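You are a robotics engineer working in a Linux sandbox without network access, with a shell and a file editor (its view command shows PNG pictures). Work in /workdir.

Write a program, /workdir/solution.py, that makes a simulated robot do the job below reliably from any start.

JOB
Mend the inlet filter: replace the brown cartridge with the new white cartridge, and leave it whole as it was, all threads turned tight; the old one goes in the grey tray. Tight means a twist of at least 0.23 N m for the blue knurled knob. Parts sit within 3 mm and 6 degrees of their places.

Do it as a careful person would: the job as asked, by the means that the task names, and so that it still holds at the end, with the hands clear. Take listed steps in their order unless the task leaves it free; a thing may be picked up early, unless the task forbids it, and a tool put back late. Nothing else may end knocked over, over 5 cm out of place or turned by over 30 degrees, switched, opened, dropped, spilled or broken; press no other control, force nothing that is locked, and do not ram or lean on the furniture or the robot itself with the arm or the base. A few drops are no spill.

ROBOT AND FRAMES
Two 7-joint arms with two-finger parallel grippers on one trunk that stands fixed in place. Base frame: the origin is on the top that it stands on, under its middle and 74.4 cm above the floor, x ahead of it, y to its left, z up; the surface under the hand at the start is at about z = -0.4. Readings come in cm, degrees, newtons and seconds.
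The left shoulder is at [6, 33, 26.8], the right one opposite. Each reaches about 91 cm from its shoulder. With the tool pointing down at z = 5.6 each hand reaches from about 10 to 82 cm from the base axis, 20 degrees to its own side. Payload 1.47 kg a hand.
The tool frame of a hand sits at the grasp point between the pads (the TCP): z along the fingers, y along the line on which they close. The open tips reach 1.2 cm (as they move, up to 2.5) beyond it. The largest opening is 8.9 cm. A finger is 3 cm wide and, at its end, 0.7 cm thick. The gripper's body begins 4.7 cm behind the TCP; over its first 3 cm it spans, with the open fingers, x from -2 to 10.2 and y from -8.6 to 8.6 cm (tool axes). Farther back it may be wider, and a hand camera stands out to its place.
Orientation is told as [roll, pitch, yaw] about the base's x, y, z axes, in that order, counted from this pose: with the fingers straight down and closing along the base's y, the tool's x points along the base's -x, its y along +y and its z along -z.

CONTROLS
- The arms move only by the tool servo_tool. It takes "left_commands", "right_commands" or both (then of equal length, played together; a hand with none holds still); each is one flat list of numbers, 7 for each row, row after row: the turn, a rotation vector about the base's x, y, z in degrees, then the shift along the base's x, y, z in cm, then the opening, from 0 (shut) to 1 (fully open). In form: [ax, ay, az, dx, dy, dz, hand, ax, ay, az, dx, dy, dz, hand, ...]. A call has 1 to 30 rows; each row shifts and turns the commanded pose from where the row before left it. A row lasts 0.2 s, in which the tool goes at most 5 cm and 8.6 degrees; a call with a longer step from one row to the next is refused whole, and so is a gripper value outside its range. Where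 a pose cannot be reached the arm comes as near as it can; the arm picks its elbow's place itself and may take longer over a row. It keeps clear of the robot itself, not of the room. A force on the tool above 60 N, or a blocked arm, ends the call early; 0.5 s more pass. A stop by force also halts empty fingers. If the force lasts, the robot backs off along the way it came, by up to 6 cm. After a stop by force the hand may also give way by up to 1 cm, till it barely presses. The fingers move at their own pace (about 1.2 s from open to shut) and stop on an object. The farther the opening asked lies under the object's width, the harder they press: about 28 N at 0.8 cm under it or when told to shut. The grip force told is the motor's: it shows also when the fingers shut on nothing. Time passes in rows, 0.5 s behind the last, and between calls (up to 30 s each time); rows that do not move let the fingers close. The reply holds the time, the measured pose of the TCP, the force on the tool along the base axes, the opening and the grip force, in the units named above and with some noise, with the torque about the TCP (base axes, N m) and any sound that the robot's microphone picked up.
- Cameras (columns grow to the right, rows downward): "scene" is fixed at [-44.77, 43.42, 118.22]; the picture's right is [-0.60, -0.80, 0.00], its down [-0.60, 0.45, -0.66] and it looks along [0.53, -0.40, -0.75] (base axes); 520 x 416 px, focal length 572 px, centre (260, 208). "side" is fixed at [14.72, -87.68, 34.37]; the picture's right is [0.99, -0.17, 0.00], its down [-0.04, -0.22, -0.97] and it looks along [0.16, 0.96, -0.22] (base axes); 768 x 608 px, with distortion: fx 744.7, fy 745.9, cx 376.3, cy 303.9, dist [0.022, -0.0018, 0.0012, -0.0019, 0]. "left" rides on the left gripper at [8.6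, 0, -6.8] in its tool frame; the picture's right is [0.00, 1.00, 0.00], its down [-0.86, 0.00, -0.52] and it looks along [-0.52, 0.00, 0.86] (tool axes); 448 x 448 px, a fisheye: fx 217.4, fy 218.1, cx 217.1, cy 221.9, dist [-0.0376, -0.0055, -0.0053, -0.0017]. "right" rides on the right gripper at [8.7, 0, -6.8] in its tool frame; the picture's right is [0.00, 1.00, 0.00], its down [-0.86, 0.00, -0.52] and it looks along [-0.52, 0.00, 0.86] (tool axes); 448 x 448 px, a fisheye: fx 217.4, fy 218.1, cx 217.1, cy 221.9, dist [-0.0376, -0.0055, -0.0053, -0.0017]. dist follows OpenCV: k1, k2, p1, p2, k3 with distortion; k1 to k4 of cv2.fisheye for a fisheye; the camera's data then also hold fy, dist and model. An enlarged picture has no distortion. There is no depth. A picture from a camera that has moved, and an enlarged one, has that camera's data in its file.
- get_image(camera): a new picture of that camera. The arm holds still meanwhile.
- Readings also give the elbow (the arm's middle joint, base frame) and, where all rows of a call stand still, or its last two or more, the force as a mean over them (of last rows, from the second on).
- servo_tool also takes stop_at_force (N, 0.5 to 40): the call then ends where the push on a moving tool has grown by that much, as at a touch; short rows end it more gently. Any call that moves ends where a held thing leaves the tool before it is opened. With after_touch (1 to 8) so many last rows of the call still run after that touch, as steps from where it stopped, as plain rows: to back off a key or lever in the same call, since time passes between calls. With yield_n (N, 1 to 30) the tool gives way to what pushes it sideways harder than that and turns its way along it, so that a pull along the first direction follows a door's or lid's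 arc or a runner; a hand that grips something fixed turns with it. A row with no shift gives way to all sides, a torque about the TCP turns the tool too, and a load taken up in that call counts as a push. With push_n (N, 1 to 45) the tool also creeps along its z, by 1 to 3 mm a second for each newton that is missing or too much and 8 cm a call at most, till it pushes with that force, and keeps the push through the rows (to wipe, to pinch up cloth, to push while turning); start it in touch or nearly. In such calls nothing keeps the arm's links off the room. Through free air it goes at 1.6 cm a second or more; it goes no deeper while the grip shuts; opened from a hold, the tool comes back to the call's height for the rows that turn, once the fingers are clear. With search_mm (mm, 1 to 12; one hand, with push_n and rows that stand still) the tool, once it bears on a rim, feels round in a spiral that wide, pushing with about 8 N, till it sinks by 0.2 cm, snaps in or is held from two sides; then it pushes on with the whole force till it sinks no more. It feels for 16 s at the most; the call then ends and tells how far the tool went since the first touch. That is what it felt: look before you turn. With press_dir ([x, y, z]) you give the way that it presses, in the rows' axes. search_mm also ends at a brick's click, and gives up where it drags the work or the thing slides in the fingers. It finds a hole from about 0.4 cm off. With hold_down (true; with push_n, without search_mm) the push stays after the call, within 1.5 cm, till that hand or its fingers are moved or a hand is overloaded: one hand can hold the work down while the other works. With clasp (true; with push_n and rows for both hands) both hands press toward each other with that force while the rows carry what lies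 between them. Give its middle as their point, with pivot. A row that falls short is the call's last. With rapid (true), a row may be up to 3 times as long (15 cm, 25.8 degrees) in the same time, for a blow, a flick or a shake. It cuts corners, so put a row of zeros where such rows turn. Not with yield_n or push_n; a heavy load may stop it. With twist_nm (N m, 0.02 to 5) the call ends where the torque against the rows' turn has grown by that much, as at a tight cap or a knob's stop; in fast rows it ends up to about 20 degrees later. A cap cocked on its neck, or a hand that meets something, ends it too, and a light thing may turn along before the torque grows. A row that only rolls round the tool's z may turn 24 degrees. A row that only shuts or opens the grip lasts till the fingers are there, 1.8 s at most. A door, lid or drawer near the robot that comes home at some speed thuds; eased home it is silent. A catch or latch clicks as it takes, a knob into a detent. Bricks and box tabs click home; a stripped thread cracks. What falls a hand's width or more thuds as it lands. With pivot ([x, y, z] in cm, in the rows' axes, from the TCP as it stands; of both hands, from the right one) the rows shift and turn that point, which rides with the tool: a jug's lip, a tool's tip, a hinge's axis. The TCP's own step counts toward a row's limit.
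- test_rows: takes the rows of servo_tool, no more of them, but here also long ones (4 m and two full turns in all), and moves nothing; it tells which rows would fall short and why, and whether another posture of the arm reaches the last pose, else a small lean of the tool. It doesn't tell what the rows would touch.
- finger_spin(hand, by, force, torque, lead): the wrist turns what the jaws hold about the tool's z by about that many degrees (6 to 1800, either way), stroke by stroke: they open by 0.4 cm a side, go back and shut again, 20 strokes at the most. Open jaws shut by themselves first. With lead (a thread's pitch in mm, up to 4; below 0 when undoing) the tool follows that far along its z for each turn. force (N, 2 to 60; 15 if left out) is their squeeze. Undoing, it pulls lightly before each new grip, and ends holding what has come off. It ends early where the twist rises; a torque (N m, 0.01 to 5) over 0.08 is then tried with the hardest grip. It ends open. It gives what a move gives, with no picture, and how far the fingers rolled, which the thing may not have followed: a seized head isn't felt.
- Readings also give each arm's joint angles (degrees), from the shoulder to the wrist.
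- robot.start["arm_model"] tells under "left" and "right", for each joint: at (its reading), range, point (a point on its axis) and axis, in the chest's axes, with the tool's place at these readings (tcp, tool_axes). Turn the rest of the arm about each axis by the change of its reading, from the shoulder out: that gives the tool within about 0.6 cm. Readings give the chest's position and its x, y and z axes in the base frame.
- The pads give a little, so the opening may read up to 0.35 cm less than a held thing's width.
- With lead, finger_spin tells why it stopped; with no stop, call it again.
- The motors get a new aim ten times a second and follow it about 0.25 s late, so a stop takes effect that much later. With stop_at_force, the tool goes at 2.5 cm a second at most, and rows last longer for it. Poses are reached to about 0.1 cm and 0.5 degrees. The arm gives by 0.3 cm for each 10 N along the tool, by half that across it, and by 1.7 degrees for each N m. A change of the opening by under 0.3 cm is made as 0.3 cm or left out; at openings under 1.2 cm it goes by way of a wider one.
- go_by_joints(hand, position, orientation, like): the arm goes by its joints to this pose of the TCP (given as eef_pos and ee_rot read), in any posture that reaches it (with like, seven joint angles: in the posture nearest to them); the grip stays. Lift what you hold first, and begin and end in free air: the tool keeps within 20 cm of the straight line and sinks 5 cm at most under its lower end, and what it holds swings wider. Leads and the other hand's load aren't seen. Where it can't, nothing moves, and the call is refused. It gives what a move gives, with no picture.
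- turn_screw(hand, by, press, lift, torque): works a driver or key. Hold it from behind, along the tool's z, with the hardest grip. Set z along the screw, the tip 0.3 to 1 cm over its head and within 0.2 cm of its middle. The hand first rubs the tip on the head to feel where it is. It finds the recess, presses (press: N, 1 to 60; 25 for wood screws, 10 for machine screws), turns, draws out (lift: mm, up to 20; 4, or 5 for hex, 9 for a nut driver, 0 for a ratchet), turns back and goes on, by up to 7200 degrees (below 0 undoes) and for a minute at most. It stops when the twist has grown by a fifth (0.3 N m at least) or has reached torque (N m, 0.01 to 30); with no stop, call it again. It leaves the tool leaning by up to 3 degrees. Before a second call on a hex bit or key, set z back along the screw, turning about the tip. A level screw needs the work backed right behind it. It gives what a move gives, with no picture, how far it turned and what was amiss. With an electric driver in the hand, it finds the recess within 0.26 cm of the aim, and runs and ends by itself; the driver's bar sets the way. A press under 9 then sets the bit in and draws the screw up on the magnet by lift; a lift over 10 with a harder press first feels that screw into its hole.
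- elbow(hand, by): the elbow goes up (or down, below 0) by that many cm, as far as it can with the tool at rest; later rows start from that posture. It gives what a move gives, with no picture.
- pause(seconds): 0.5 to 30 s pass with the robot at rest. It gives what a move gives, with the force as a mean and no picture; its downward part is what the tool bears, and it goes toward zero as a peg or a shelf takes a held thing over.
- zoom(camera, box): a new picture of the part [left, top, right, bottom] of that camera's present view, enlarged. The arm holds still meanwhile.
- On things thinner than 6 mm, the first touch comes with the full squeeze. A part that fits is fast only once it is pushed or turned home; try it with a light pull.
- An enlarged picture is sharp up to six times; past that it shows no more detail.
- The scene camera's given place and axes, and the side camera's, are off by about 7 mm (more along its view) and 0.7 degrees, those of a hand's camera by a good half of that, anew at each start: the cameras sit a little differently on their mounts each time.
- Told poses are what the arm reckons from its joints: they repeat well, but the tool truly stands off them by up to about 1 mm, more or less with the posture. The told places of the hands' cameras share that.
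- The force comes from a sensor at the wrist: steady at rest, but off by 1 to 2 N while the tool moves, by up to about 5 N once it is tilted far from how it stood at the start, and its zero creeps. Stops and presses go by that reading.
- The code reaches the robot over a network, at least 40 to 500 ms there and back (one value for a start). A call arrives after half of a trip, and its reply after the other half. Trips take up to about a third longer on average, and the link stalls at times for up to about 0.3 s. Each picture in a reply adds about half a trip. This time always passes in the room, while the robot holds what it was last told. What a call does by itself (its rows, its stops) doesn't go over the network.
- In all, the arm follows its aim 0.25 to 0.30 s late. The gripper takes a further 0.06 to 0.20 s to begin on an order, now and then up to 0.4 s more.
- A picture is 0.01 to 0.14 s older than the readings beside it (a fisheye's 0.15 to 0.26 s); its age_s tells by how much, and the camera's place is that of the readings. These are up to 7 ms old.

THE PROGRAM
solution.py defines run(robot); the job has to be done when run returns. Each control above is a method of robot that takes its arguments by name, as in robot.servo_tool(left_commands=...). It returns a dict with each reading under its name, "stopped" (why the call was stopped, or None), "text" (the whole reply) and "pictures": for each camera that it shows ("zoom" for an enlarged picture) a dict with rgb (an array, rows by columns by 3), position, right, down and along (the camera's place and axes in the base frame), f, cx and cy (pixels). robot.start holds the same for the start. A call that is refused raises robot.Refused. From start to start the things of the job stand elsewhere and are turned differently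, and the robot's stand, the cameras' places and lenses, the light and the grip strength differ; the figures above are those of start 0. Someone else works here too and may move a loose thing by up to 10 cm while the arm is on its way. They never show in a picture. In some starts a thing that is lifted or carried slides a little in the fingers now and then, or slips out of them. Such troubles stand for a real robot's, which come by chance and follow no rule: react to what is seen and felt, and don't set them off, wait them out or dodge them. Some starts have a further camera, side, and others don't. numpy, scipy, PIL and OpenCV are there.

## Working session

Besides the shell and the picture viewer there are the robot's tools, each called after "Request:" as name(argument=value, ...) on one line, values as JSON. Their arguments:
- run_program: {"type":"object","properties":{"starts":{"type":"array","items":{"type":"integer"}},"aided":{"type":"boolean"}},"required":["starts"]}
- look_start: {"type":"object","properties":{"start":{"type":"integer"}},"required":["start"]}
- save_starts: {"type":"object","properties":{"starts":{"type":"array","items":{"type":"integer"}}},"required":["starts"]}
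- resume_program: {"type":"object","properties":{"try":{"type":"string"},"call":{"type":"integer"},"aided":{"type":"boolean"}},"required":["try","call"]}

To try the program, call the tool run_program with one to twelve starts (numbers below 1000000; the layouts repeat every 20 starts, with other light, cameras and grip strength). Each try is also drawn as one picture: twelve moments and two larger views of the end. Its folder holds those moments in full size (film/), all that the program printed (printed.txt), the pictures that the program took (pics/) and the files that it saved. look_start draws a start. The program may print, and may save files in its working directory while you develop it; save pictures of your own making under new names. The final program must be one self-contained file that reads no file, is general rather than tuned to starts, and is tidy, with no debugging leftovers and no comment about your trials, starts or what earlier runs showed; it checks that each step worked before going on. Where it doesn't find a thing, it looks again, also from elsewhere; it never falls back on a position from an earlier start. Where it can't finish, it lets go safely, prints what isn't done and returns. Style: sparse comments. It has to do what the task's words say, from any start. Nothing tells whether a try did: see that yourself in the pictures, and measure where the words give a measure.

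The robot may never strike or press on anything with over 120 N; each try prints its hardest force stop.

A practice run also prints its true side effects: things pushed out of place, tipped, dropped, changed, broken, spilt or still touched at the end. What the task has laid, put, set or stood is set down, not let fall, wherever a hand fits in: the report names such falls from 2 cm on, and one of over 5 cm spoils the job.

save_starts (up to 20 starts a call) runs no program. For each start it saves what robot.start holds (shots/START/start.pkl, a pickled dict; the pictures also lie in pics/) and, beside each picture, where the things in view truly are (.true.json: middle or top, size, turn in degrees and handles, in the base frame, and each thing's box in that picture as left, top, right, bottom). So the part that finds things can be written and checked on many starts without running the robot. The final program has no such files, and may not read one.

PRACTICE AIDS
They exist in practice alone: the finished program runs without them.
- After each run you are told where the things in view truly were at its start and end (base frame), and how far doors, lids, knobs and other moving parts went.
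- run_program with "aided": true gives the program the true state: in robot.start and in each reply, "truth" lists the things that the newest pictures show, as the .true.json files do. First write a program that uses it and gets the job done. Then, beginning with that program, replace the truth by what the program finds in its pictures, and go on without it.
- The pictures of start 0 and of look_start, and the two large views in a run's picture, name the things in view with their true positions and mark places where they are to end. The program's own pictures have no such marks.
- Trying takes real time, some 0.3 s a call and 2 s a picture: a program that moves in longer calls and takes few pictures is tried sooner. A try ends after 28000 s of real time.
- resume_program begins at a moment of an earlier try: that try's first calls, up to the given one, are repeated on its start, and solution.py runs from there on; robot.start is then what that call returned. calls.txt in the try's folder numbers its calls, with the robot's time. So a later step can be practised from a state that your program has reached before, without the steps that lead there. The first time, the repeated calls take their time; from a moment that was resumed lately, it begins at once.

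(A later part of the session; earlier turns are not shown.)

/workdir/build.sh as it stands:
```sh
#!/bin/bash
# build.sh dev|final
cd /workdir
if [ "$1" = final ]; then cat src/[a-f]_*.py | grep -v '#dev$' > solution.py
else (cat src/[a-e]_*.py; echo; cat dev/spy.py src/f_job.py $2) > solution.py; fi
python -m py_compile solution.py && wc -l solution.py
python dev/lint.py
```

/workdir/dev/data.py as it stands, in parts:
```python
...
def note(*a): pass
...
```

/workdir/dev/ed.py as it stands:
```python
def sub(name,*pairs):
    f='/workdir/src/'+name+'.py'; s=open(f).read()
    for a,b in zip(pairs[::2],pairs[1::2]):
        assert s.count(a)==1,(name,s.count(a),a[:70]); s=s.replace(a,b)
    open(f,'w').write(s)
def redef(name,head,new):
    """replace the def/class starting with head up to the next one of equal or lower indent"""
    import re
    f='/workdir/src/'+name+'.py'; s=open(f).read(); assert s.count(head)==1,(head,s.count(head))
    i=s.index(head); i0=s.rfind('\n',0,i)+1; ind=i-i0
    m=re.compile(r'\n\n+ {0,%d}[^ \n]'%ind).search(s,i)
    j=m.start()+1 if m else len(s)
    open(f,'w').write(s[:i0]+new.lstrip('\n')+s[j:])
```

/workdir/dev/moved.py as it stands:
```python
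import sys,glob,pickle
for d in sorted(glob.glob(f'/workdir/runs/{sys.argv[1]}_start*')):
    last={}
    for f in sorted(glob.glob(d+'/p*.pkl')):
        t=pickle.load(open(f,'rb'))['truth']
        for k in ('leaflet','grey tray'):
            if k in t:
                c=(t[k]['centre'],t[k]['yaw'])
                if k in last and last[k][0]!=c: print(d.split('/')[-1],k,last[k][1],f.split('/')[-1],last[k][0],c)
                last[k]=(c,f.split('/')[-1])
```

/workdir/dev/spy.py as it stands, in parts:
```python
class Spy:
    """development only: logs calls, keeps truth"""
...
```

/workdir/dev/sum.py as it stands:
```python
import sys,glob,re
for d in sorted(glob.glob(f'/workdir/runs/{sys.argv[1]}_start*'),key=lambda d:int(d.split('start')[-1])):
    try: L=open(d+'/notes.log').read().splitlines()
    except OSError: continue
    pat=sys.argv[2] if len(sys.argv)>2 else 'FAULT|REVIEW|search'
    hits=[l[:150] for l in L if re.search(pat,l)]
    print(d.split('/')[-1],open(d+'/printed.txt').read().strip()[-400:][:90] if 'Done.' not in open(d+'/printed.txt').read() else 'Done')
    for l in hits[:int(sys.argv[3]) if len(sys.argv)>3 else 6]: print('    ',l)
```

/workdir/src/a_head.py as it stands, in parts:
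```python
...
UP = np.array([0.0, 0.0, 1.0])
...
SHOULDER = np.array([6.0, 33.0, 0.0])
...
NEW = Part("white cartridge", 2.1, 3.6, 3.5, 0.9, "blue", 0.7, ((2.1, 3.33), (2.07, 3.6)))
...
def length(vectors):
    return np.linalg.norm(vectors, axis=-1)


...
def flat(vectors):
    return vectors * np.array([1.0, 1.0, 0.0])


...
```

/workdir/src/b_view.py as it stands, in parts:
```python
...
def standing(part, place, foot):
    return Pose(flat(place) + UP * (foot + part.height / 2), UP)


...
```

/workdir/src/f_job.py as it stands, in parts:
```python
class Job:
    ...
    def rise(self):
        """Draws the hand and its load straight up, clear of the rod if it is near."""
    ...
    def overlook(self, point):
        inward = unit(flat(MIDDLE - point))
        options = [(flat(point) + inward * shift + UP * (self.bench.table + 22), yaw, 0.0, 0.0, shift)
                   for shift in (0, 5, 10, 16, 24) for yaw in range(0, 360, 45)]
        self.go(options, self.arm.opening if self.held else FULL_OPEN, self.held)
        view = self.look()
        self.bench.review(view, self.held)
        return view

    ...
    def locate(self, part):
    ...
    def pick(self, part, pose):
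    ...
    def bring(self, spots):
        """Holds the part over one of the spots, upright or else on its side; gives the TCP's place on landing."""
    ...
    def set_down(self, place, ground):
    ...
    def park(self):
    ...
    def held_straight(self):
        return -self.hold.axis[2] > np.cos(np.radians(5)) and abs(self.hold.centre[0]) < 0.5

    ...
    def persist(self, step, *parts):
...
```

```bash
cd /workdir/dev && python sum.py 045 'FAULT|REVIEW|CRASH|white' 24; python moved.py 045; grep -E 'leant|blocked' ../runs/045*/calls.log | cut -c1-330
```

```text
045_start301 Done
     12 survey white cartridge [0.72 0.23 0.21 0.41 0.16 0.15 0.28 0.29 0.19 0.29]
     25 survey white cartridge [0.58 0.23 0.15 0.39 0.17 0.15 0.17 0.19 0.27 0.23]
     191 STEP put on the white cartridge
     195 sighting white cartridge [ 7.05 -7.35  1.23] 0.0 1.0 ([7.3, -7.4, 1.3], 0)
     198 hover white cartridge 90.0 0.0 [ 0.29 -0.1   0.  ] 1.0
     205 held white cartridge [-0.   -0.13  0.04] 0.87 0.94 [ 0.09 -0.15  3.27] 0.93 ([19.3, 5.8, 16.5], 0) 
     217 sighting white cartridge [19.19  5.74  4.73] 0.0 0.89 ([19.2, 5.8, 4.8], 0)
045_start501 Done
     12 survey white cartridge [0.75 0.19 0.34 0.24 0.22 0.14 0.21 0.01 0.21 0.21]
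     25 survey white cartridge [0.75 0.19 0.15 0.28 0.26 0.12 0.22 0.   0.22 0.12]
     191 STEP put on the white cartridge
     195 sighting white cartridge [ 7.23 -7.34  1.25] 0.0 1.0 ([7.3, -7.4, 1.3], 0)
     198 hover white cartridge 90.0 0.0 [ 0.03 -0.12  0.  ] 1.0
     205 held white cartridge [-0.01 -0.02  0.01] 0.93 1.0 [-0.04 -0.02  3.37] 1.0 ([19.2, 5.8, 16.4], 1) 
     217 sighting white cartridge [19.19  5.73  4.75] 0.0 0.89 ([19.2, 5.8, 4.8], 0)
```

```bash
cd /workdir/dev && python - <<'E'
from ed import *
sub('f_job','''        options = [(flat(point) + inward * shift + UP * (self.bench.table + 22), yaw, 0.0, 0.0, shift)
                   for shift in (0, 5, 10, 16, 24) for yaw in range(0, 360, 45)]
''','''        options = [(flat(point) + inward * shift + UP * (self.bench.table + 22), yaw, 0.0, 0.0, shift)
                   for shift in (0, 5, 10, 16, 24) for yaw in range(0, 360, 45)
                   if shift == 24 or point[0] + inward[0] * shift > SHOULDER[0]]
''')
E
cat > fetch.py <<'E'


def run(robot):
    """practice only: stands the white cartridge at awkward places and fetches it back"""
    robot = Spy(robot); job = Job(robot)
    for s in (job.prepare, job.survey, job.gauge): job.persist(s)
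    arm, bench = job.arm, job.bench
    job.rise()
    cells = GRID[0] if bench.rod[1] < 6 else GRID[1] if bench.rod[1] < 9.5 else GRID[2] if bench.rod[1] < 12.5 else GRID[3]
    def plant(spot):
        if not job.held: job.pick(NEW, job.locate(NEW))
        if not job.held_straight(): return job.park()
        job.set_down(job.bring([spot, spot + [1, -1, 0], spot + [2, -2, 0], spot + [2, -4, 0]]), bench.table)
        return True
    def fetch(spot):
        if not job.held:
            pose = job.locate(NEW)
            if length(flat(pose.centre - spot)) > 5 and pose.tilt < 5 and pose.centre[0] > 12: return True
            job.pick(NEW, pose)
        job.park()
    for x, y in cells:
        spot = np.array([x, y, bench.table])
        try:
            note('DROP plant', spot)
            job.persist(lambda: plant(spot)); job.rise()
            job.overlook(bench.tray.centre)
            spot = bench.poses[NEW].centre
            bench.poses[NEW] = standing(NEW, spot + [8, 0, 0], bench.table)
            note('DROP fetch', spot)
            job.persist(lambda: fetch(spot))
        except Fault as f: note('CRASH', x, y, f)
    print('Done.')
GRID = [[(-1, -10), (3, -9), (-2, -14), (6, -5), (4, -13)],
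        [(7, 0), (4, 7), (0, 9), (-1, 13), (7, 3)],
        [(2, 17), (8, 18), (14, 20), (5, 11)],
        [(10, -15), (0, -9), (18, -24), (22, 28)]]
E
cd ..; ./build.sh dev dev/fetch.py
```

```text
1362 solution.py
```

Request:
run_program(starts=[1,10,6,8], aided=true)

```text
start 1: the program ran to its end; ended at 378 s after 268 calls; force stops 0; side effects: none; picture: runs/046_start1/film.png
truly, at the start (base frame, cm): white cartridge middle [7.3, -7.4, 1.3], turned -131.0 degrees; black carbon ring middle [19.2, 5.8, 7.8], turned -84.0 degrees; orange softener ring middle [19.2, 5.8, 9.8], turned -84.0 degrees; clear filter bowl middle [19.2, 5.8, 6.9], turned -84.0 degrees; blue knurled knob middle [19.2, 5.8, 12.5], turned -84.0 degrees; brown cartridge middle [19.2, 5.8, 4.8], turned -84.0 degrees; scrap top [31.5, -17.0, -0.1], turned 159.0 degrees; leaflet middle [58.2, -1.3, 12.8], turned -84.0 degrees; grey tray middle [31.5, -17.0, 1.0], turned 159.0 degrees
truly, at the end (base frame, cm): white cartridge middle [14.0, -12.9, 1.3], turned 166.0 degrees; black carbon ring middle [19.2, 5.8, 7.8], turned -84.0 degrees; orange softener ring middle [19.2, 5.8, 9.8], turned -84.0 degrees; clear filter bowl middle [19.2, 5.8, 6.9], turned -84.0 degrees; blue knurled knob middle [19.2, 5.8, 12.5], turned -83.0 degrees; brown cartridge middle [19.2, 5.8, 4.8], turned -84.0 degrees; scrap top [31.5, -17.0, -0.1], turned 159.0 degrees; grey tray middle [31.5, -17.0, 1.0], turned 159.0 degrees
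Done.

start 10: the program ran to its end; ended at 459 s after 361 calls; force stops 0; side effects: none; picture: runs/046_start10/film.png
truly, at the start (base frame, cm): white cartridge middle [12.4, 4.2, 1.7], turned 33.0 degrees; black carbon ring middle [25.3, 9.0, 8.2], turned -93.0 degrees; orange softener ring middle [25.3, 9.0, 10.3], turned -93.0 degrees; clear filter bowl middle [25.3, 9.0, 7.4], turned -93.0 degrees; blue knurled knob middle [25.3, 9.0, 13.0], turned 154.0 degrees; brown cartridge middle [25.3, 9.0, 5.2], turned -93.0 degrees; scrap top [25.9, -23.0, 0.3], turned -93.0 degrees; grey tray middle [25.9, -23.0, 1.4], turned -93.0 degrees; leaflet middle [60.7, 18.4, 13.2], turned -112.0 degrees
truly, at the end (base frame, cm): white cartridge middle [17.0, -0.1, 1.7], turned -28.0 degrees; black carbon ring middle [25.3, 9.0, 8.2], turned -93.0 degrees; orange softener ring middle [25.3, 9.0, 10.3], turned -93.0 degrees; clear filter bowl middle [25.3, 9.0, 7.4], turned -93.0 degrees; blue knurled knob middle [25.3, 9.0, 13.0], turned 154.0 degrees; brown cartridge middle [25.3, 9.0, 5.2], turned -93.0 degrees; scrap top [25.9, -23.0, 0.3], turned -93.0 degrees; grey tray middle [25.9, -23.0, 1.4], turned -93.0 degrees
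Done.

start 6: the program ran to its end; ended at 369 s after 381 calls; force stops 0; side effects: none; picture: runs/046_start6/film.png
truly, at the start (base frame, cm): white cartridge middle [11.1, 16.8, 1.7], turned -143.0 degrees; black carbon ring middle [23.8, 12.1, 8.2], turned -89.0 degrees; orange softener ring middle [23.8, 12.1, 10.2], turned -89.0 degrees; clear filter bowl middle [23.8, 12.1, 7.3], turned -89.0 degrees; blue knurled knob middle [23.8, 12.1, 12.9], turned -89.0 degrees; brown cartridge middle [23.8, 12.1, 5.2], turned -89.0 degrees; scrap top [26.3, -19.9, 0.3], turned -89.0 degrees; leaflet middle [53.9, 8.9, 13.1], turned -75.0 degrees; grey tray middle [26.3, -19.9, 1.4], turned -89.0 degrees
truly, at the end (base frame, cm): white cartridge middle [13.0, 10.9, 1.7], turned -86.0 degrees; black carbon ring middle [23.8, 12.1, 8.2], turned -89.0 degrees; orange softener ring middle [23.8, 12.1, 10.2], turned -89.0 degrees; clear filter bowl middle [23.8, 12.1, 7.3], turned -89.0 degrees; blue knurled knob middle [23.8, 12.1, 12.9], turned -89.0 degrees; brown cartridge middle [23.8, 12.1, 5.2], turned -89.0 degrees; scrap top [26.3, -19.9, 0.3], turned -89.0 degrees; grey tray middle [26.3, -19.9, 1.4], turned -89.0 degrees; leaflet middle [53.9, 8.9, 13.1], turned -75.0 degrees
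Done.

start 8: the program ran to its end; ended at 601 s after 450 calls; force stops 0; side effects: none; picture: runs/046_start8/film.png
truly, at the start (base frame, cm): white cartridge middle [24.8, -1.8, 1.8], turned 19.0 degrees; black carbon ring middle [27.1, 18.1, 8.3], turned -96.0 degrees; orange softener ring middle [27.1, 18.1, 10.3], turned -96.0 degrees; clear filter bowl middle [27.1, 18.1, 7.4], turned -96.0 degrees; blue knurled knob middle [27.1, 18.1, 13.1], turned 64.0 degrees; brown cartridge middle [27.1, 18.1, 5.3], turned -96.0 degrees; scrap top [25.5, -13.9, 0.4], turned -96.0 degrees; leaflet middle [59.9, 14.7, 13.3], turned -88.0 degrees; grey tray middle [25.5, -13.9, 1.5], turned -96.0 degrees
truly, at the end (base frame, cm): white cartridge middle [29.1, 34.0, 1.8], turned 105.0 degrees; black carbon ring middle [27.1, 18.1, 8.3], turned -96.0 degrees; orange softener ring middle [27.1, 18.1, 10.3], turned -96.0 degrees; clear filter bowl middle [27.1, 18.1, 7.4], turned -96.0 degrees; blue knurled knob middle [27.1, 18.1, 13.1], turned 64.0 degrees; brown cartridge middle [27.1, 18.1, 5.3], turned -96.0 degrees; scrap top [25.5, -13.9, 0.4], turned -96.0 degrees; leaflet middle [59.9, 14.7, 13.3], turned -88.0 degrees
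Done.
```

```bash
cd /workdir/dev && python sum.py 046 'FAULT|CRASH|DROP|hover' 40; python moved.py 046; grep -E 'leant|blocked' ../runs/046*/calls.log | cut -c1-330
```

```text
046_start1 Done
     26 DROP plant [ -1.   -10.    -0.57]
     33 hover white cartridge 90.0 0.0 [0.06 0.   0.  ] 1.0
     46 DROP fetch [ -1.01 -10.05   1.23]
     53 hover white cartridge 90.0 0.0 [0.14 0.06 0.  ] 1.0
     68 DROP plant [ 3.   -9.   -0.57]
     75 hover white cartridge 90.0 0.0 [0.07 0.04 0.  ] 1.0
     88 DROP fetch [ 3.04 -8.99  1.23]
     95 hover white cartridge 90.0 0.0 [0.14 0.09 0.  ] 1.0
     104 FAULT <lambda> [] the part left the fingers 
     112 DROP plant [ -2.   -14.    -0.57]
     119 hover white cartridge 90.0 0.0 [0.1  0.03 0.  ] 1.0
     123 FAULT <lambda> [] the part left the fingers 
     132 hover white cartridge 135.0 0.0 [0.03 0.09 0.  ] 1.0
     145 DROP fetch [ -1.95 -14.02   1.23]
     160 hover white cartridge 135.0 0.0 [0.09 0.17 0.  ] 1.0
     175 DROP plant [ 6.   -5.   -0.57]
     182 hover white cartridge 90.0 0.0 [0.06 0.02 0.  ] 1.0
     200 DROP fetch [ 6.05 -5.04  1.23]
     210 hover white cartridge 120.0 0.0 [0.15 0.1  0.  ] 1.0
     225 DROP plant [  4.   -13.    -0.57]
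     232 hover white cartridge 90.0 0.0 [0.04 0.04 0.  ] 1.0
     245 DROP fetch [  4.04 -13.01   1.23]
     253 hover white cartridge 105.0 0.0 [0.12 0.08 0.  ] 1.0
046_start6 Done
     26 DROP plant [ 2.   17.   -0.18]
     33 hover white cartridge 90.0 0.0 [-0.05 -0.09  0.  ] 1.0
     70 DROP fetch [ 1.95 16.73  1.62]
     77 hover white cartridge 90.0 0.0 [0. 0. 0.] 0.0
     77 FAULT <lambda> [] the white cartridge is no longer where it was 
     86 hover white cartridge 135.0 0.0 [-0.04 -0.02  0.  ] 1.0
     103 DROP plant [ 8.   18.   -0.18]
     110 hover white cartridge 90.0 0.0 [-0.07 -0.06  0.  ] 1.0
     179 DROP fetch [10.   15.98  1.62]
     188 hover white cartridge 90.0 0.0 [ 0.02 -0.11  0.  ] 1.0
     205 DROP plant [14.   20.   -0.18]
     212 hover white cartridge 45.0 0.0 [-0.08 -0.05  0.  ] 1.0
     251 FAULT <lambda> [] a pose was out of reach 
     279 FAULT <lambda> [] a pose was out of reach 
     315 DROP fetch [15.   18.78  1.62]
     322 hover white cartridge 90.0 0.0 [-0.03 -0.03  0.  ] 1.0
     339 DROP plant [ 5.   11.   -0.18]
     346 hover white cartridge 45.0 0.0 [-0.07 -0.02  0.  ] 1.0
     359 DROP fetch [ 5.04 10.94  1.62]
     366 hover white cartridge 90.0 0.0 [-0.06 -0.07  0.  ] 1.0
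046_start8 Done
     26 DROP plant [ 10.   -15.    -0.07]
     33 hover white cartridge 90.0 0.0 [0.2  0.02 0.  ] 1.0
     46 DROP fetch [ 10.07 -15.05   1.73]
     53 hover white cartridge 90.0 0.0 [0.25 0.15 0.  ] 1.0
     71 hover white cartridge 90.0 0.0 [ 0.15 -0.02  0.  ] 1.0
     89 hover white cartridge 90.0 0.0 [ 0.19 -0.02  0.  ] 1.0
     107 hover white cartridge 90.0 0.0 [ 0.17 -0.05  0.  ] 1.0
     125 hover white cartridge 90.0 0.0 [ 0.16 -0.04  0.  ] 1.0
     143 hover white cartridge 90.0 0.0 [ 0.19 -0.07  0.  ] 1.0
     161 hover white cartridge 90.0 0.0 [ 0.17 -0.03  0.  ] 1.0
     179 hover white cartridge 90.0 0.0 [ 0.1  -0.01  0.  ] 1.0
     197 hover white cartridge 90.0 0.0 [0.19 0.01 0.  ] 1.0
     215 hover white cartridge 90.0 0.0 [ 0.17 -0.02  0.  ] 1.0
     233 hover white cartridge 90.0 0.0 [ 0.76 -0.69  0.  ] 0.03
     233 FAULT <lambda> [] the white cartridge is no longer where it was 
     239 DROP plant [ 0.   -9.   -0.07]
     246 hover white cartridge 165.0 0.0 [0.15 0.02 0.  ] 1.0
     253 FAULT <lambda> [] the part left the fingers 
     293 hover white cartridge 60.0 18.0 [0.23 0.23 0.  ] 1.0
     311 hover white cartridge 150.0 0.0 [0.14 0.08 0.  ] 1.0
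     324 DROP fetch [ 0.13 -8.94  1.73]
     331 hover white cartridge 90.0 0.0 [0.27 0.12 0.  ] 1.0
     346 DROP plant [ 18.   -24.    -0.07]
     353 hover white cartridge 90.0 0.0 [ 0.17 -0.03  0.  ] 1.0
     366 DROP fetch [ 17.9  -24.04   1.73]
     374 hover white cartridge 75.0 0.0 [0.23 0.15 0.  ] 1.0
     389 DROP plant [22.   28.   -0.07]
     396 hover white cartridge 90.0 0.0 [ 0.11 -0.07  0.  ] 1.0
     426 DROP fetch [21.99 27.87  1.73]
     433 hover white cartridge 165.0 0.0 [0.18 0.17 0.  ] 1.0
046_start10 Done
     26 DROP plant [ 7.    0.   -0.14]
     33 hover white cartridge 90.0 0.0 [ 0.06 -0.09  0.  ] 1.0
     51 FAULT <lambda> [] the white cartridge did not come down where it should 
     59 FAULT <lambda> [] the white cartridge did not come down where it should 
     79 FAULT <lambda> [] the white cartridge did not come down where it should 
     84 FAULT <lambda> [] the white cartridge did not come down where it should 
     105 FAULT <lambda> [] the white cartridge did not come down where it should 
     120 FAULT <lambda> [] the white cartridge did not come down where it should 
     128 FAULT <lambda> [] the white cartridge did not come down where it should 
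     148 FAULT <lambda> [] the white cartridge did not come down where it should 
     153 FAULT <lambda> [] the white cartridge did not come down where it should 
     153 CRASH 7 0 the white cartridge did not come down where it should
     153 DROP plant [ 4.    7.   -0.14]
     179 DROP fetch [4.08 6.92 1.66]
     203 hover white cartridge 225.0 0.0 [0.11 0.07 0.  ] 1.0
     218 DROP plant [ 0.    9.   -0.14]
     225 hover white cartridge 120.0 0.0 [ 0.05 -0.08  0.  ] 1.0
     247 CRASH 0 9 stopped in row 9 (left hand): the arm was blocked (arm near the robot's body); the commanded pose is now the measured one
     247 DROP plant [-1.   13.   -0.14]
     258 hover white cartridge 120.0 0.0 [ 0.2 -0.   0. ] 1.0
     274 DROP fetch [-0.99 12.97  1.66]
     281 hover white cartridge 90.0 0.0 [ 0.09 -0.01  0.  ] 1.0
     296 DROP plant [ 7.    3.   -0.14]
     303 hover white cartridge 120.0 0.0 [ 0.09 -0.07  0.  ] 1.0
     321 DROP fetch [6.99 2.96 1.66]
     333 hover white cartridge 45.0 0.0 [0. 0. 0.] 0.0
     333 FAULT <lambda> [] the white cartridge is no longer where it was 
     346 hover white cartridge 180.0 0.0 [ 0.08 -0.01  0.  ] 1.0
../runs/046_start10/calls.log:247 servo_tool 30 t 288.9 [3.6, 4.57, 13.21] [0.0, -0.3, 97.4] F [-0.1, -0.5, 0.1] T [0.07, -0.03, 0.0] w 8.87 0.0 E [12. 42. 55.] J7 21.9 stopped in row 9 (left hand): the arm was blocked (arm near the robot's bod {'stops so far': 1}
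```

```bash
cd /workdir && ./build.sh final && cp solution.py dev/final_047.py
```

```text
1268 solution.py
unused ['run']
long []
```

Request:
run_program(starts=[510,511,512,513,514,515,516,517,518,519,521])

```text
start 510: the program ran to its end; ended at 824 s after 450 calls; force stops 0; side effects: none; picture: runs/047_start510/film.png
truly, at the start (base frame, cm): white cartridge middle [12.4, 4.2, 1.7], turned 33.0 degrees; black carbon ring middle [25.3, 9.0, 8.2], turned -93.0 degrees; orange softener ring middle [25.3, 9.0, 10.3], turned -93.0 degrees; clear filter bowl middle [25.3, 9.0, 7.4], turned -93.0 degrees; blue knurled knob middle [25.3, 9.0, 13.0], turned 154.0 degrees; brown cartridge middle [25.3, 9.0, 5.2], turned -93.0 degrees; scrap top [25.9, -23.0, 0.3], turned -93.0 degrees; grey tray middle [25.9, -23.0, 1.4], turned -93.0 degrees; leaflet middle [60.7, 18.4, 13.2], turned -112.0 degrees
truly, at the end (base frame, cm): white cartridge middle [25.3, 9.1, 5.2], turned 33.0 degrees; black carbon ring middle [25.3, 9.0, 8.2], turned -91.0 degrees; orange softener ring middle [25.4, 9.0, 10.3], turned -93.0 degrees; clear filter bowl middle [25.4, 9.0, 7.4], turned 174.0 degrees; blue knurled knob middle [25.3, 9.0, 12.9], turned -32.0 degrees; brown cartridge middle [25.9, -22.9, 2.1], turned -93.0 degrees; scrap top [25.9, -23.0, 0.3], turned -93.0 degrees; grey tray middle [25.9, -23.0, 1.4], turned -93.0 degrees
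The knob took a twist of 0.28 N m, 0.57 at the peak.
Done.

start 511: the program ran to its end; ended at 737 s after 396 calls; force stops 0; side effects: none; picture: runs/047_start511/film.png
truly, at the start (base frame, cm): white cartridge middle [15.5, 7.8, 1.0], turned 54.0 degrees; black carbon ring middle [23.2, 12.9, 7.5], turned -86.0 degrees; orange softener ring middle [23.2, 12.9, 9.6], turned -86.0 degrees; clear filter bowl middle [23.2, 12.9, 6.7], turned -86.0 degrees; blue knurled knob middle [23.2, 12.9, 12.2], turned -86.0 degrees; brown cartridge middle [23.2, 12.9, 4.5], turned -86.0 degrees; scrap top [27.5, -18.9, -0.4], turned -86.0 degrees; leaflet middle [56.9, 18.6, 12.5], turned -77.0 degrees; grey tray middle [27.5, -18.9, 0.7], turned -86.0 degrees
truly, at the end (base frame, cm): white cartridge middle [23.1, 12.9, 4.5], turned 103.0 degrees; black carbon ring middle [23.1, 12.9, 7.5], turned -87.0 degrees; orange softener ring middle [23.2, 12.8, 9.6], turned -88.0 degrees; clear filter bowl middle [23.2, 12.8, 6.7], turned -86.0 degrees; blue knurled knob middle [23.2, 12.9, 12.2], turned 12.0 degrees; brown cartridge middle [28.1, -19.2, 1.4], turned -86.0 degrees; scrap top [27.5, -18.9, -0.4], turned -86.0 degrees; grey tray middle [27.5, -18.9, 0.7], turned -86.0 degrees; leaflet middle [56.9, 18.6, 12.5], turned -77.0 degrees
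The knob took a twist of 0.40 N m, 0.43 at the peak.
Done.

start 512: the program ran to its end; ended at 683 s after 413 calls; force stops 0; side effects: none; picture: runs/047_start512/film.png
truly, at the start (base frame, cm): white cartridge middle [14.9, 12.5, 0.9], turned 42.0 degrees; black carbon ring middle [21.9, 4.7, 7.4], turned -95.0 degrees; orange softener ring middle [21.9, 4.7, 9.4], turned -95.0 degrees; clear filter bowl middle [21.9, 4.7, 6.5], turned -95.0 degrees; blue knurled knob middle [21.9, 4.7, 12.2], turned -139.0 degrees; brown cartridge middle [21.9, 4.7, 4.4], turned -95.0 degrees; scrap top [21.7, -16.9, -0.5], turned 155.0 degrees; leaflet middle [62.1, -0.9, 12.3], turned -94.0 degrees; grey tray middle [21.7, -16.9, 0.6], turned 155.0 degrees
truly, at the end (base frame, cm): white cartridge middle [21.9, 4.7, 4.4], turned 43.0 degrees; black carbon ring middle [21.9, 4.7, 7.4], turned -130.0 degrees; orange softener ring middle [21.9, 4.8, 9.4], turned -95.0 degrees; clear filter bowl middle [21.9, 4.8, 6.5], turned -101.0 degrees; blue knurled knob middle [21.9, 4.7, 12.1], turned 39.0 degrees; brown cartridge middle [22.0, -17.0, 1.3], turned -95.0 degrees; scrap top [21.7, -16.9, -0.5], turned 155.0 degrees; grey tray middle [21.7, -16.9, 0.6], turned 155.0 degrees; leaflet middle [62.1, -0.9, 12.3], turned -94.0 degrees
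The knob took a twist of 0.56 N m, 0.61 at the peak.
Done.

start 513: the program ran to its end; ended at 749 s after 386 calls; force stops 0; side effects: none; picture: runs/047_start513/film.png
truly, at the start (base frame, cm): white cartridge middle [25.3, 25.9, 1.6], turned -79.0 degrees; black carbon ring middle [19.6, 16.1, 8.1], turned -84.0 degrees; orange softener ring middle [19.6, 16.1, 10.1], turned -84.0 degrees; clear filter bowl middle [19.6, 16.1, 7.2], turned -84.0 degrees; blue knurled knob middle [19.6, 16.1, 12.8], turned 96.0 degrees; brown cartridge middle [19.6, 16.1, 5.1], turned -84.0 degrees; scrap top [34.8, 2.0, 0.2], turned -49.0 degrees; grey tray middle [34.8, 2.0, 1.3], turned -49.0 degrees; leaflet middle [55.7, 24.0, 13.0], turned -88.0 degrees
truly, at the end (base frame, cm): white cartridge middle [19.6, 16.1, 5.1], turned -18.0 degrees; black carbon ring middle [19.6, 16.2, 8.1], turned -84.0 degrees; orange softener ring middle [19.6, 16.2, 10.1], turned -83.0 degrees; clear filter bowl middle [19.6, 16.1, 7.2], turned -69.0 degrees; blue knurled knob middle [19.6, 16.1, 12.8], turned 148.0 degrees; brown cartridge middle [35.0, 2.0, 2.0], turned -82.0 degrees; scrap top [34.9, 1.9, 0.2], turned -49.0 degrees; grey tray middle [34.9, 1.9, 1.3], turned -49.0 degrees; leaflet middle [55.7, 24.0, 13.0], turned -88.0 degrees
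The knob took a twist of 0.34 N m, 0.59 at the peak.
Done.

start 514: the program ran to its end; ended at 641 s after 384 calls; force stops 0; side effects: none; picture: runs/047_start514/film.png
truly, at the start (base frame, cm): white cartridge middle [35.7, 1.0, 1.4], turned 103.0 degrees; black carbon ring middle [26.6, 7.1, 7.9], turned -97.0 degrees; orange softener ring middle [26.6, 7.1, 10.0], turned -97.0 degrees; clear filter bowl middle [26.6, 7.1, 7.1], turned -97.0 degrees; blue knurled knob middle [26.6, 7.1, 12.8], turned 77.0 degrees; brown cartridge middle [26.6, 7.1, 4.9], turned -97.0 degrees; scrap top [24.9, -24.9, 0.0], turned -97.0 degrees; leaflet middle [60.5, -5.9, 12.9], turned -114.0 degrees; grey tray middle [24.9, -24.9, 1.1], turned -97.0 degrees
truly, at the end (base frame, cm): white cartridge middle [26.7, 7.1, 4.9], turned 104.0 degrees; black carbon ring middle [26.6, 7.1, 7.9], turned -96.0 degrees; orange softener ring middle [26.7, 7.1, 10.0], turned -95.0 degrees; clear filter bowl middle [26.6, 7.1, 7.1], turned -93.0 degrees; blue knurled knob middle [26.6, 7.1, 12.6], turned 76.0 degrees; brown cartridge middle [25.0, -25.0, 1.8], turned -97.0 degrees; scrap top [24.9, -24.9, 0.0], turned -97.0 degrees; leaflet middle [60.5, -5.9, 12.9], turned -114.0 degrees; grey tray middle [24.9, -24.9, 1.1], turned -97.0 degrees
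The knob took a twist of 0.53 N m, 0.57 at the peak.
Done.

start 515: the program ran to its end; ended at 678 s after 397 calls; force stops 0; side effects: none; picture: runs/047_start515/film.png
truly, at the start (base frame, cm): white cartridge middle [11.9, 2.0, 1.3], turned -21.0 degrees; black carbon ring middle [24.2, 11.7, 7.8], turned -92.0 degrees; orange softener ring middle [24.2, 11.7, 9.8], turned -92.0 degrees; clear filter bowl middle [24.2, 11.7, 6.9], turned -92.0 degrees; blue knurled knob middle [24.2, 11.7, 12.5], turned -92.0 degrees; brown cartridge middle [24.2, 11.7, 4.8], turned -92.0 degrees; scrap top [33.8, -8.1, -0.1], turned 8.0 degrees; grey tray middle [33.8, -8.1, 1.0], turned 8.0 degrees; leaflet middle [59.0, 2.9, 12.7], turned -84.0 degrees
truly, at the end (base frame, cm): white cartridge middle [24.2, 11.7, 4.8], turned -17.0 degrees; black carbon ring middle [24.3, 11.7, 7.8], turned -90.0 degrees; orange softener ring middle [24.2, 11.7, 9.8], turned 122.0 degrees; clear filter bowl middle [24.2, 11.7, 6.9], turned -97.0 degrees; blue knurled knob middle [24.2, 11.7, 12.5], turned -95.0 degrees; brown cartridge middle [34.0, -8.0, 1.7], turned -92.0 degrees; scrap top [33.8, -8.1, -0.1], turned 8.0 degrees; grey tray middle [33.8, -8.1, 1.0], turned 8.0 degrees; leaflet middle [59.0, 2.9, 12.7], turned -84.0 degrees
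The knob took a twist of 0.41 N m, 0.45 at the peak.
Done.

start 516: the program ran to its end; ended at 699 s after 375 calls; force stops 0; side effects: none; picture: runs/047_start516/film.png
truly, at the start (base frame, cm): white cartridge middle [29.7, 17.2, 1.1], turned -24.0 degrees; black carbon ring middle [21.9, 25.3, 7.6], turned -91.0 degrees; orange softener ring middle [21.9, 25.3, 9.6], turned -91.0 degrees; clear filter bowl middle [21.9, 25.3, 6.7], turned -91.0 degrees; blue knurled knob middle [21.9, 25.3, 12.6], turned -127.0 degrees; brown cartridge middle [21.9, 25.3, 4.6], turned -91.0 degrees; scrap top [23.2, -6.7, -0.3], turned -91.0 degrees; grey tray middle [23.2, -6.7, 0.8], turned -91.0 degrees; leaflet middle [61.5, 38.1, 12.6], turned -96.0 degrees
truly, at the end (base frame, cm): white cartridge middle [22.0, 25.3, 4.6], turned -24.0 degrees; black carbon ring middle [22.0, 25.3, 7.6], turned -96.0 degrees; orange softener ring middle [22.0, 25.3, 9.6], turned -91.0 degrees; clear filter bowl middle [22.0, 25.3, 6.7], turned -95.0 degrees; blue knurled knob middle [21.9, 25.3, 12.3], turned 48.0 degrees; brown cartridge middle [23.0, -7.1, 1.5], turned -91.0 degrees; scrap top [23.2, -6.7, -0.3], turned -91.0 degrees; grey tray middle [23.2, -6.7, 0.8], turned -91.0 degrees
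The knob took a twist of 0.52 N m, 0.66 at the peak.
Done.

start 517: the program ran to its end; ended at 703 s after 373 calls; force stops 0; side effects: none; picture: runs/047_start517/film.png
truly, at the start (base frame, cm): white cartridge middle [34.0, -21.6, 1.3], turned 88.0 degrees; black carbon ring middle [24.8, 5.9, 7.8], turned -92.0 degrees; orange softener ring middle [24.8, 5.9, 9.9], turned -92.0 degrees; clear filter bowl middle [24.8, 5.9, 7.0], turned -92.0 degrees; blue knurled knob middle [24.8, 5.9, 12.6], turned 20.0 degrees; brown cartridge middle [24.8, 5.9, 4.8], turned -92.0 degrees; scrap top [22.7, -17.7, -0.1], turned -82.0 degrees; leaflet middle [56.4, -4.0, 12.8], turned -76.0 degrees; grey tray middle [22.7, -17.7, 1.0], turned -82.0 degrees
truly, at the end (base frame, cm): white cartridge middle [24.8, 5.8, 4.8], turned 163.0 degrees; black carbon ring middle [24.8, 5.8, 7.8], turned -92.0 degrees; orange softener ring middle [24.7, 5.8, 9.9], turned -107.0 degrees; clear filter bowl middle [24.8, 5.8, 7.0], turned -92.0 degrees; blue knurled knob middle [24.8, 5.9, 12.5], turned -2.0 degrees; brown cartridge middle [23.0, -18.1, 1.7], turned -92.0 degrees; scrap top [22.7, -17.7, -0.1], turned -82.0 degrees; leaflet middle [56.4, -4.0, 12.8], turned -76.0 degrees; grey tray middle [22.7, -17.7, 1.0], turned -82.0 degrees
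The knob took a twist of 0.32 N m, 0.59 at the peak.
Done.

start 518: the program ran to its end; ended at 643 s after 387 calls; force stops 0; side effects: none; picture: runs/047_start518/film.png
truly, at the start (base frame, cm): white cartridge middle [27.4, 0.7, 0.9], turned 148.0 degrees; black carbon ring middle [22.9, 12.1, 7.4], turned -94.0 degrees; orange softener ring middle [22.9, 12.1, 9.4], turned -94.0 degrees; clear filter bowl middle [22.9, 12.1, 6.5], turned -94.0 degrees; blue knurled knob middle [22.9, 12.1, 12.4], turned -159.0 degrees; brown cartridge middle [22.9, 12.1, 4.4], turned -94.0 degrees; scrap top [21.7, -12.9, -0.5], turned 77.0 degrees; leaflet middle [46.5, 15.4, 12.4], turned -86.0 degrees; grey tray middle [21.7, -12.9, 0.6], turned 77.0 degrees
truly, at the end (base frame, cm): white cartridge middle [22.9, 12.0, 4.4], turned 134.0 degrees; black carbon ring middle [22.9, 12.1, 7.4], turned -94.0 degrees; orange softener ring middle [22.9, 12.1, 9.4], turned -93.0 degrees; clear filter bowl middle [22.9, 12.0, 6.5], turned -95.0 degrees; blue knurled knob middle [22.9, 12.1, 12.1], turned 4.0 degrees; brown cartridge middle [22.1, -13.0, 1.3], turned -35.0 degrees; scrap top [21.7, -12.9, -0.5], turned 77.0 degrees; leaflet middle [46.5, 15.4, 12.4], turned -86.0 degrees; grey tray middle [21.7, -12.9, 0.6], turned 77.0 degrees
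The knob took a twist of 0.35 N m, 0.45 at the peak.
Done.

start 519: the program ran to its end; ended at 828 s after 390 calls; force stops 0; side effects: none; picture: runs/047_start519/film.png
truly, at the start (base frame, cm): white cartridge middle [23.4, -8.9, 0.8], turned -163.0 degrees; black carbon ring middle [23.1, 6.0, 7.3], turned -95.0 degrees; orange softener ring middle [23.1, 6.0, 9.4], turned -95.0 degrees; clear filter bowl middle [23.1, 6.0, 6.5], turned -95.0 degrees; blue knurled knob middle [23.1, 6.0, 12.0], turned -95.0 degrees; brown cartridge middle [23.1, 6.0, 4.3], turned -95.0 degrees; scrap top [22.5, -26.0, -0.6], turned -95.0 degrees; leaflet middle [48.1, -6.2, 12.3], turned -114.0 degrees; grey tray middle [22.5, -26.0, 0.5], turned -95.0 degrees
truly, at the end (base frame, cm): white cartridge middle [23.1, 6.0, 4.3], turned -163.0 degrees; black carbon ring middle [23.1, 5.9, 7.3], turned -92.0 degrees; orange softener ring middle [23.2, 6.0, 9.4], turned 161.0 degrees; clear filter bowl middle [23.1, 5.9, 6.5], turned -94.0 degrees; blue knurled knob middle [23.1, 6.0, 12.0], turned 79.0 degrees; brown cartridge middle [23.1, -26.0, 1.2], turned -95.0 degrees; scrap top [22.5, -26.0, -0.6], turned -95.0 degrees; leaflet middle [48.1, -6.2, 12.3], turned -114.0 degrees
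The knob took a twist of 0.37 N m, 0.69 at the peak.
Done.

start 521: the program ran to its end; ended at 669 s after 397 calls; force stops 0; side effects: none; picture: runs/047_start521/film.png
truly, at the start (base frame, cm): white cartridge middle [7.3, -7.4, 1.3], turned -131.0 degrees; black carbon ring middle [19.2, 5.8, 7.8], turned -84.0 degrees; orange softener ring middle [19.2, 5.8, 9.8], turned -84.0 degrees; clear filter bowl middle [19.2, 5.8, 6.9], turned -84.0 degrees; blue knurled knob middle [19.2, 5.8, 12.5], turned -84.0 degrees; brown cartridge middle [19.2, 5.8, 4.8], turned -84.0 degrees; scrap top [31.5, -17.0, -0.1], turned 159.0 degrees; leaflet middle [58.2, -1.3, 12.8], turned -84.0 degrees; grey tray middle [31.5, -17.0, 1.0], turned 159.0 degrees
truly, at the end (base frame, cm): white cartridge middle [19.3, 5.8, 4.8], turned -135.0 degrees; black carbon ring middle [19.2, 5.8, 7.8], turned -85.0 degrees; orange softener ring middle [19.2, 5.7, 9.8], turned -131.0 degrees; clear filter bowl middle [19.2, 5.7, 6.9], turned -88.0 degrees; blue knurled knob middle [19.2, 5.8, 12.5], turned -163.0 degrees; brown cartridge middle [31.1, -17.0, 1.7], turned -84.0 degrees; scrap top [31.5, -17.0, -0.1], turned 159.0 degrees; grey tray middle [31.5, -17.0, 1.0], turned 159.0 degrees; leaflet middle [58.2, -1.3, 12.8], turned -84.0 degrees
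The knob took a twist of 0.40 N m, 0.47 at the peak.
Done.
```

```bash
cd /workdir && cmp solution.py dev/final_047.py && cmp solution.py runs/047_start510/solution.py && echo same; for d in runs/047_start*; do echo $d $(grep pause $d/calls.txt | awk '{print $1"@"$2}'); done; grep -nE 'note\(|SPY|truth|open\(|#dev' solution.py | wc -l
```

```text
same
runs/047_start510 105@211.7 156@288.1
runs/047_start511
runs/047_start512 215@333.1
runs/047_start513 169@324.5
runs/047_start514
runs/047_start515 252@392.1
runs/047_start516
runs/047_start517
runs/047_start518
runs/047_start519
runs/047_start521
0
```

View /workdir/runs/047_start510/film.png

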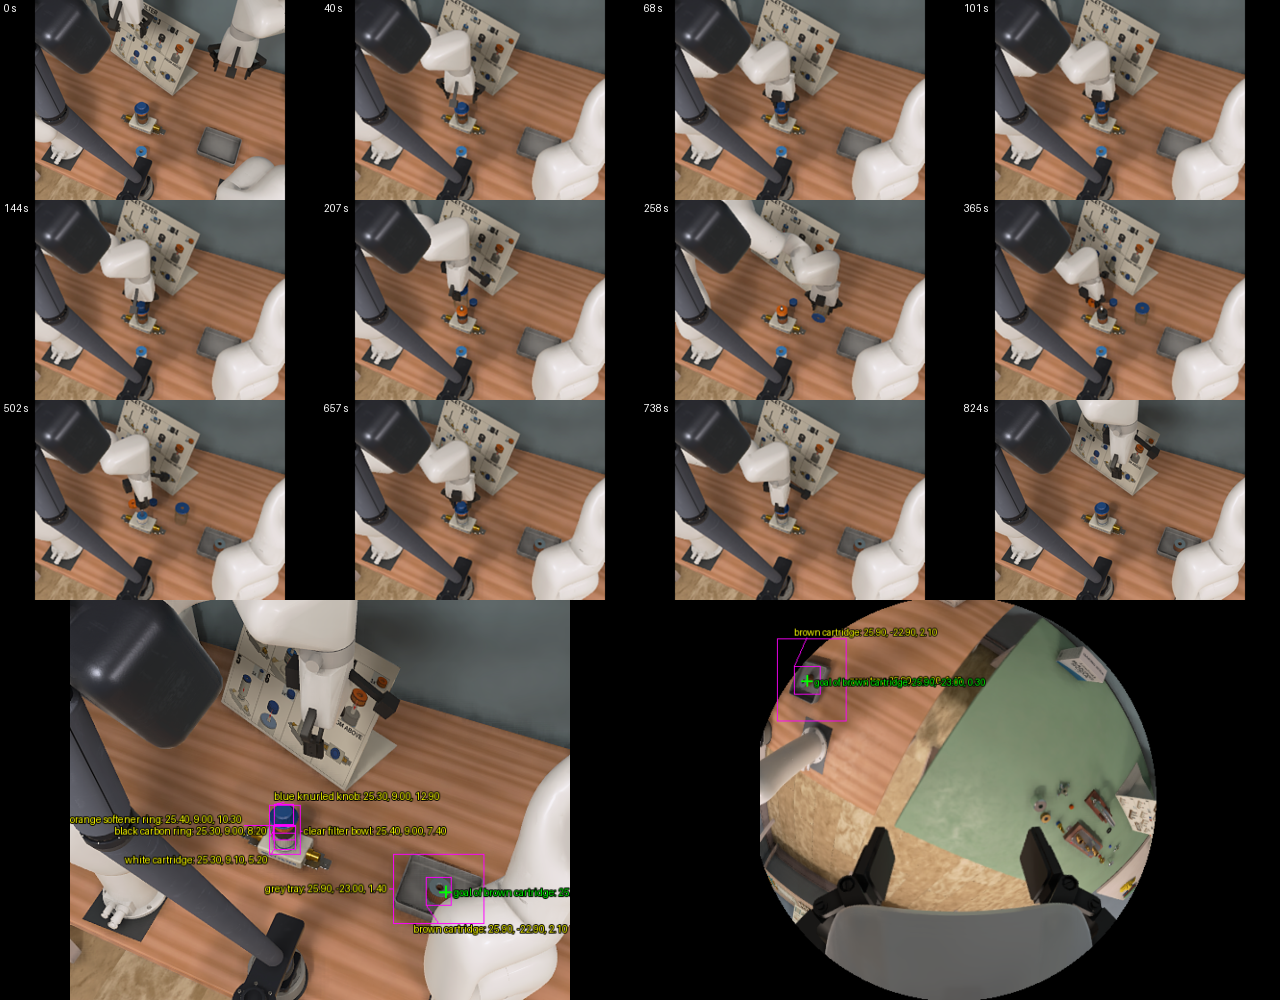

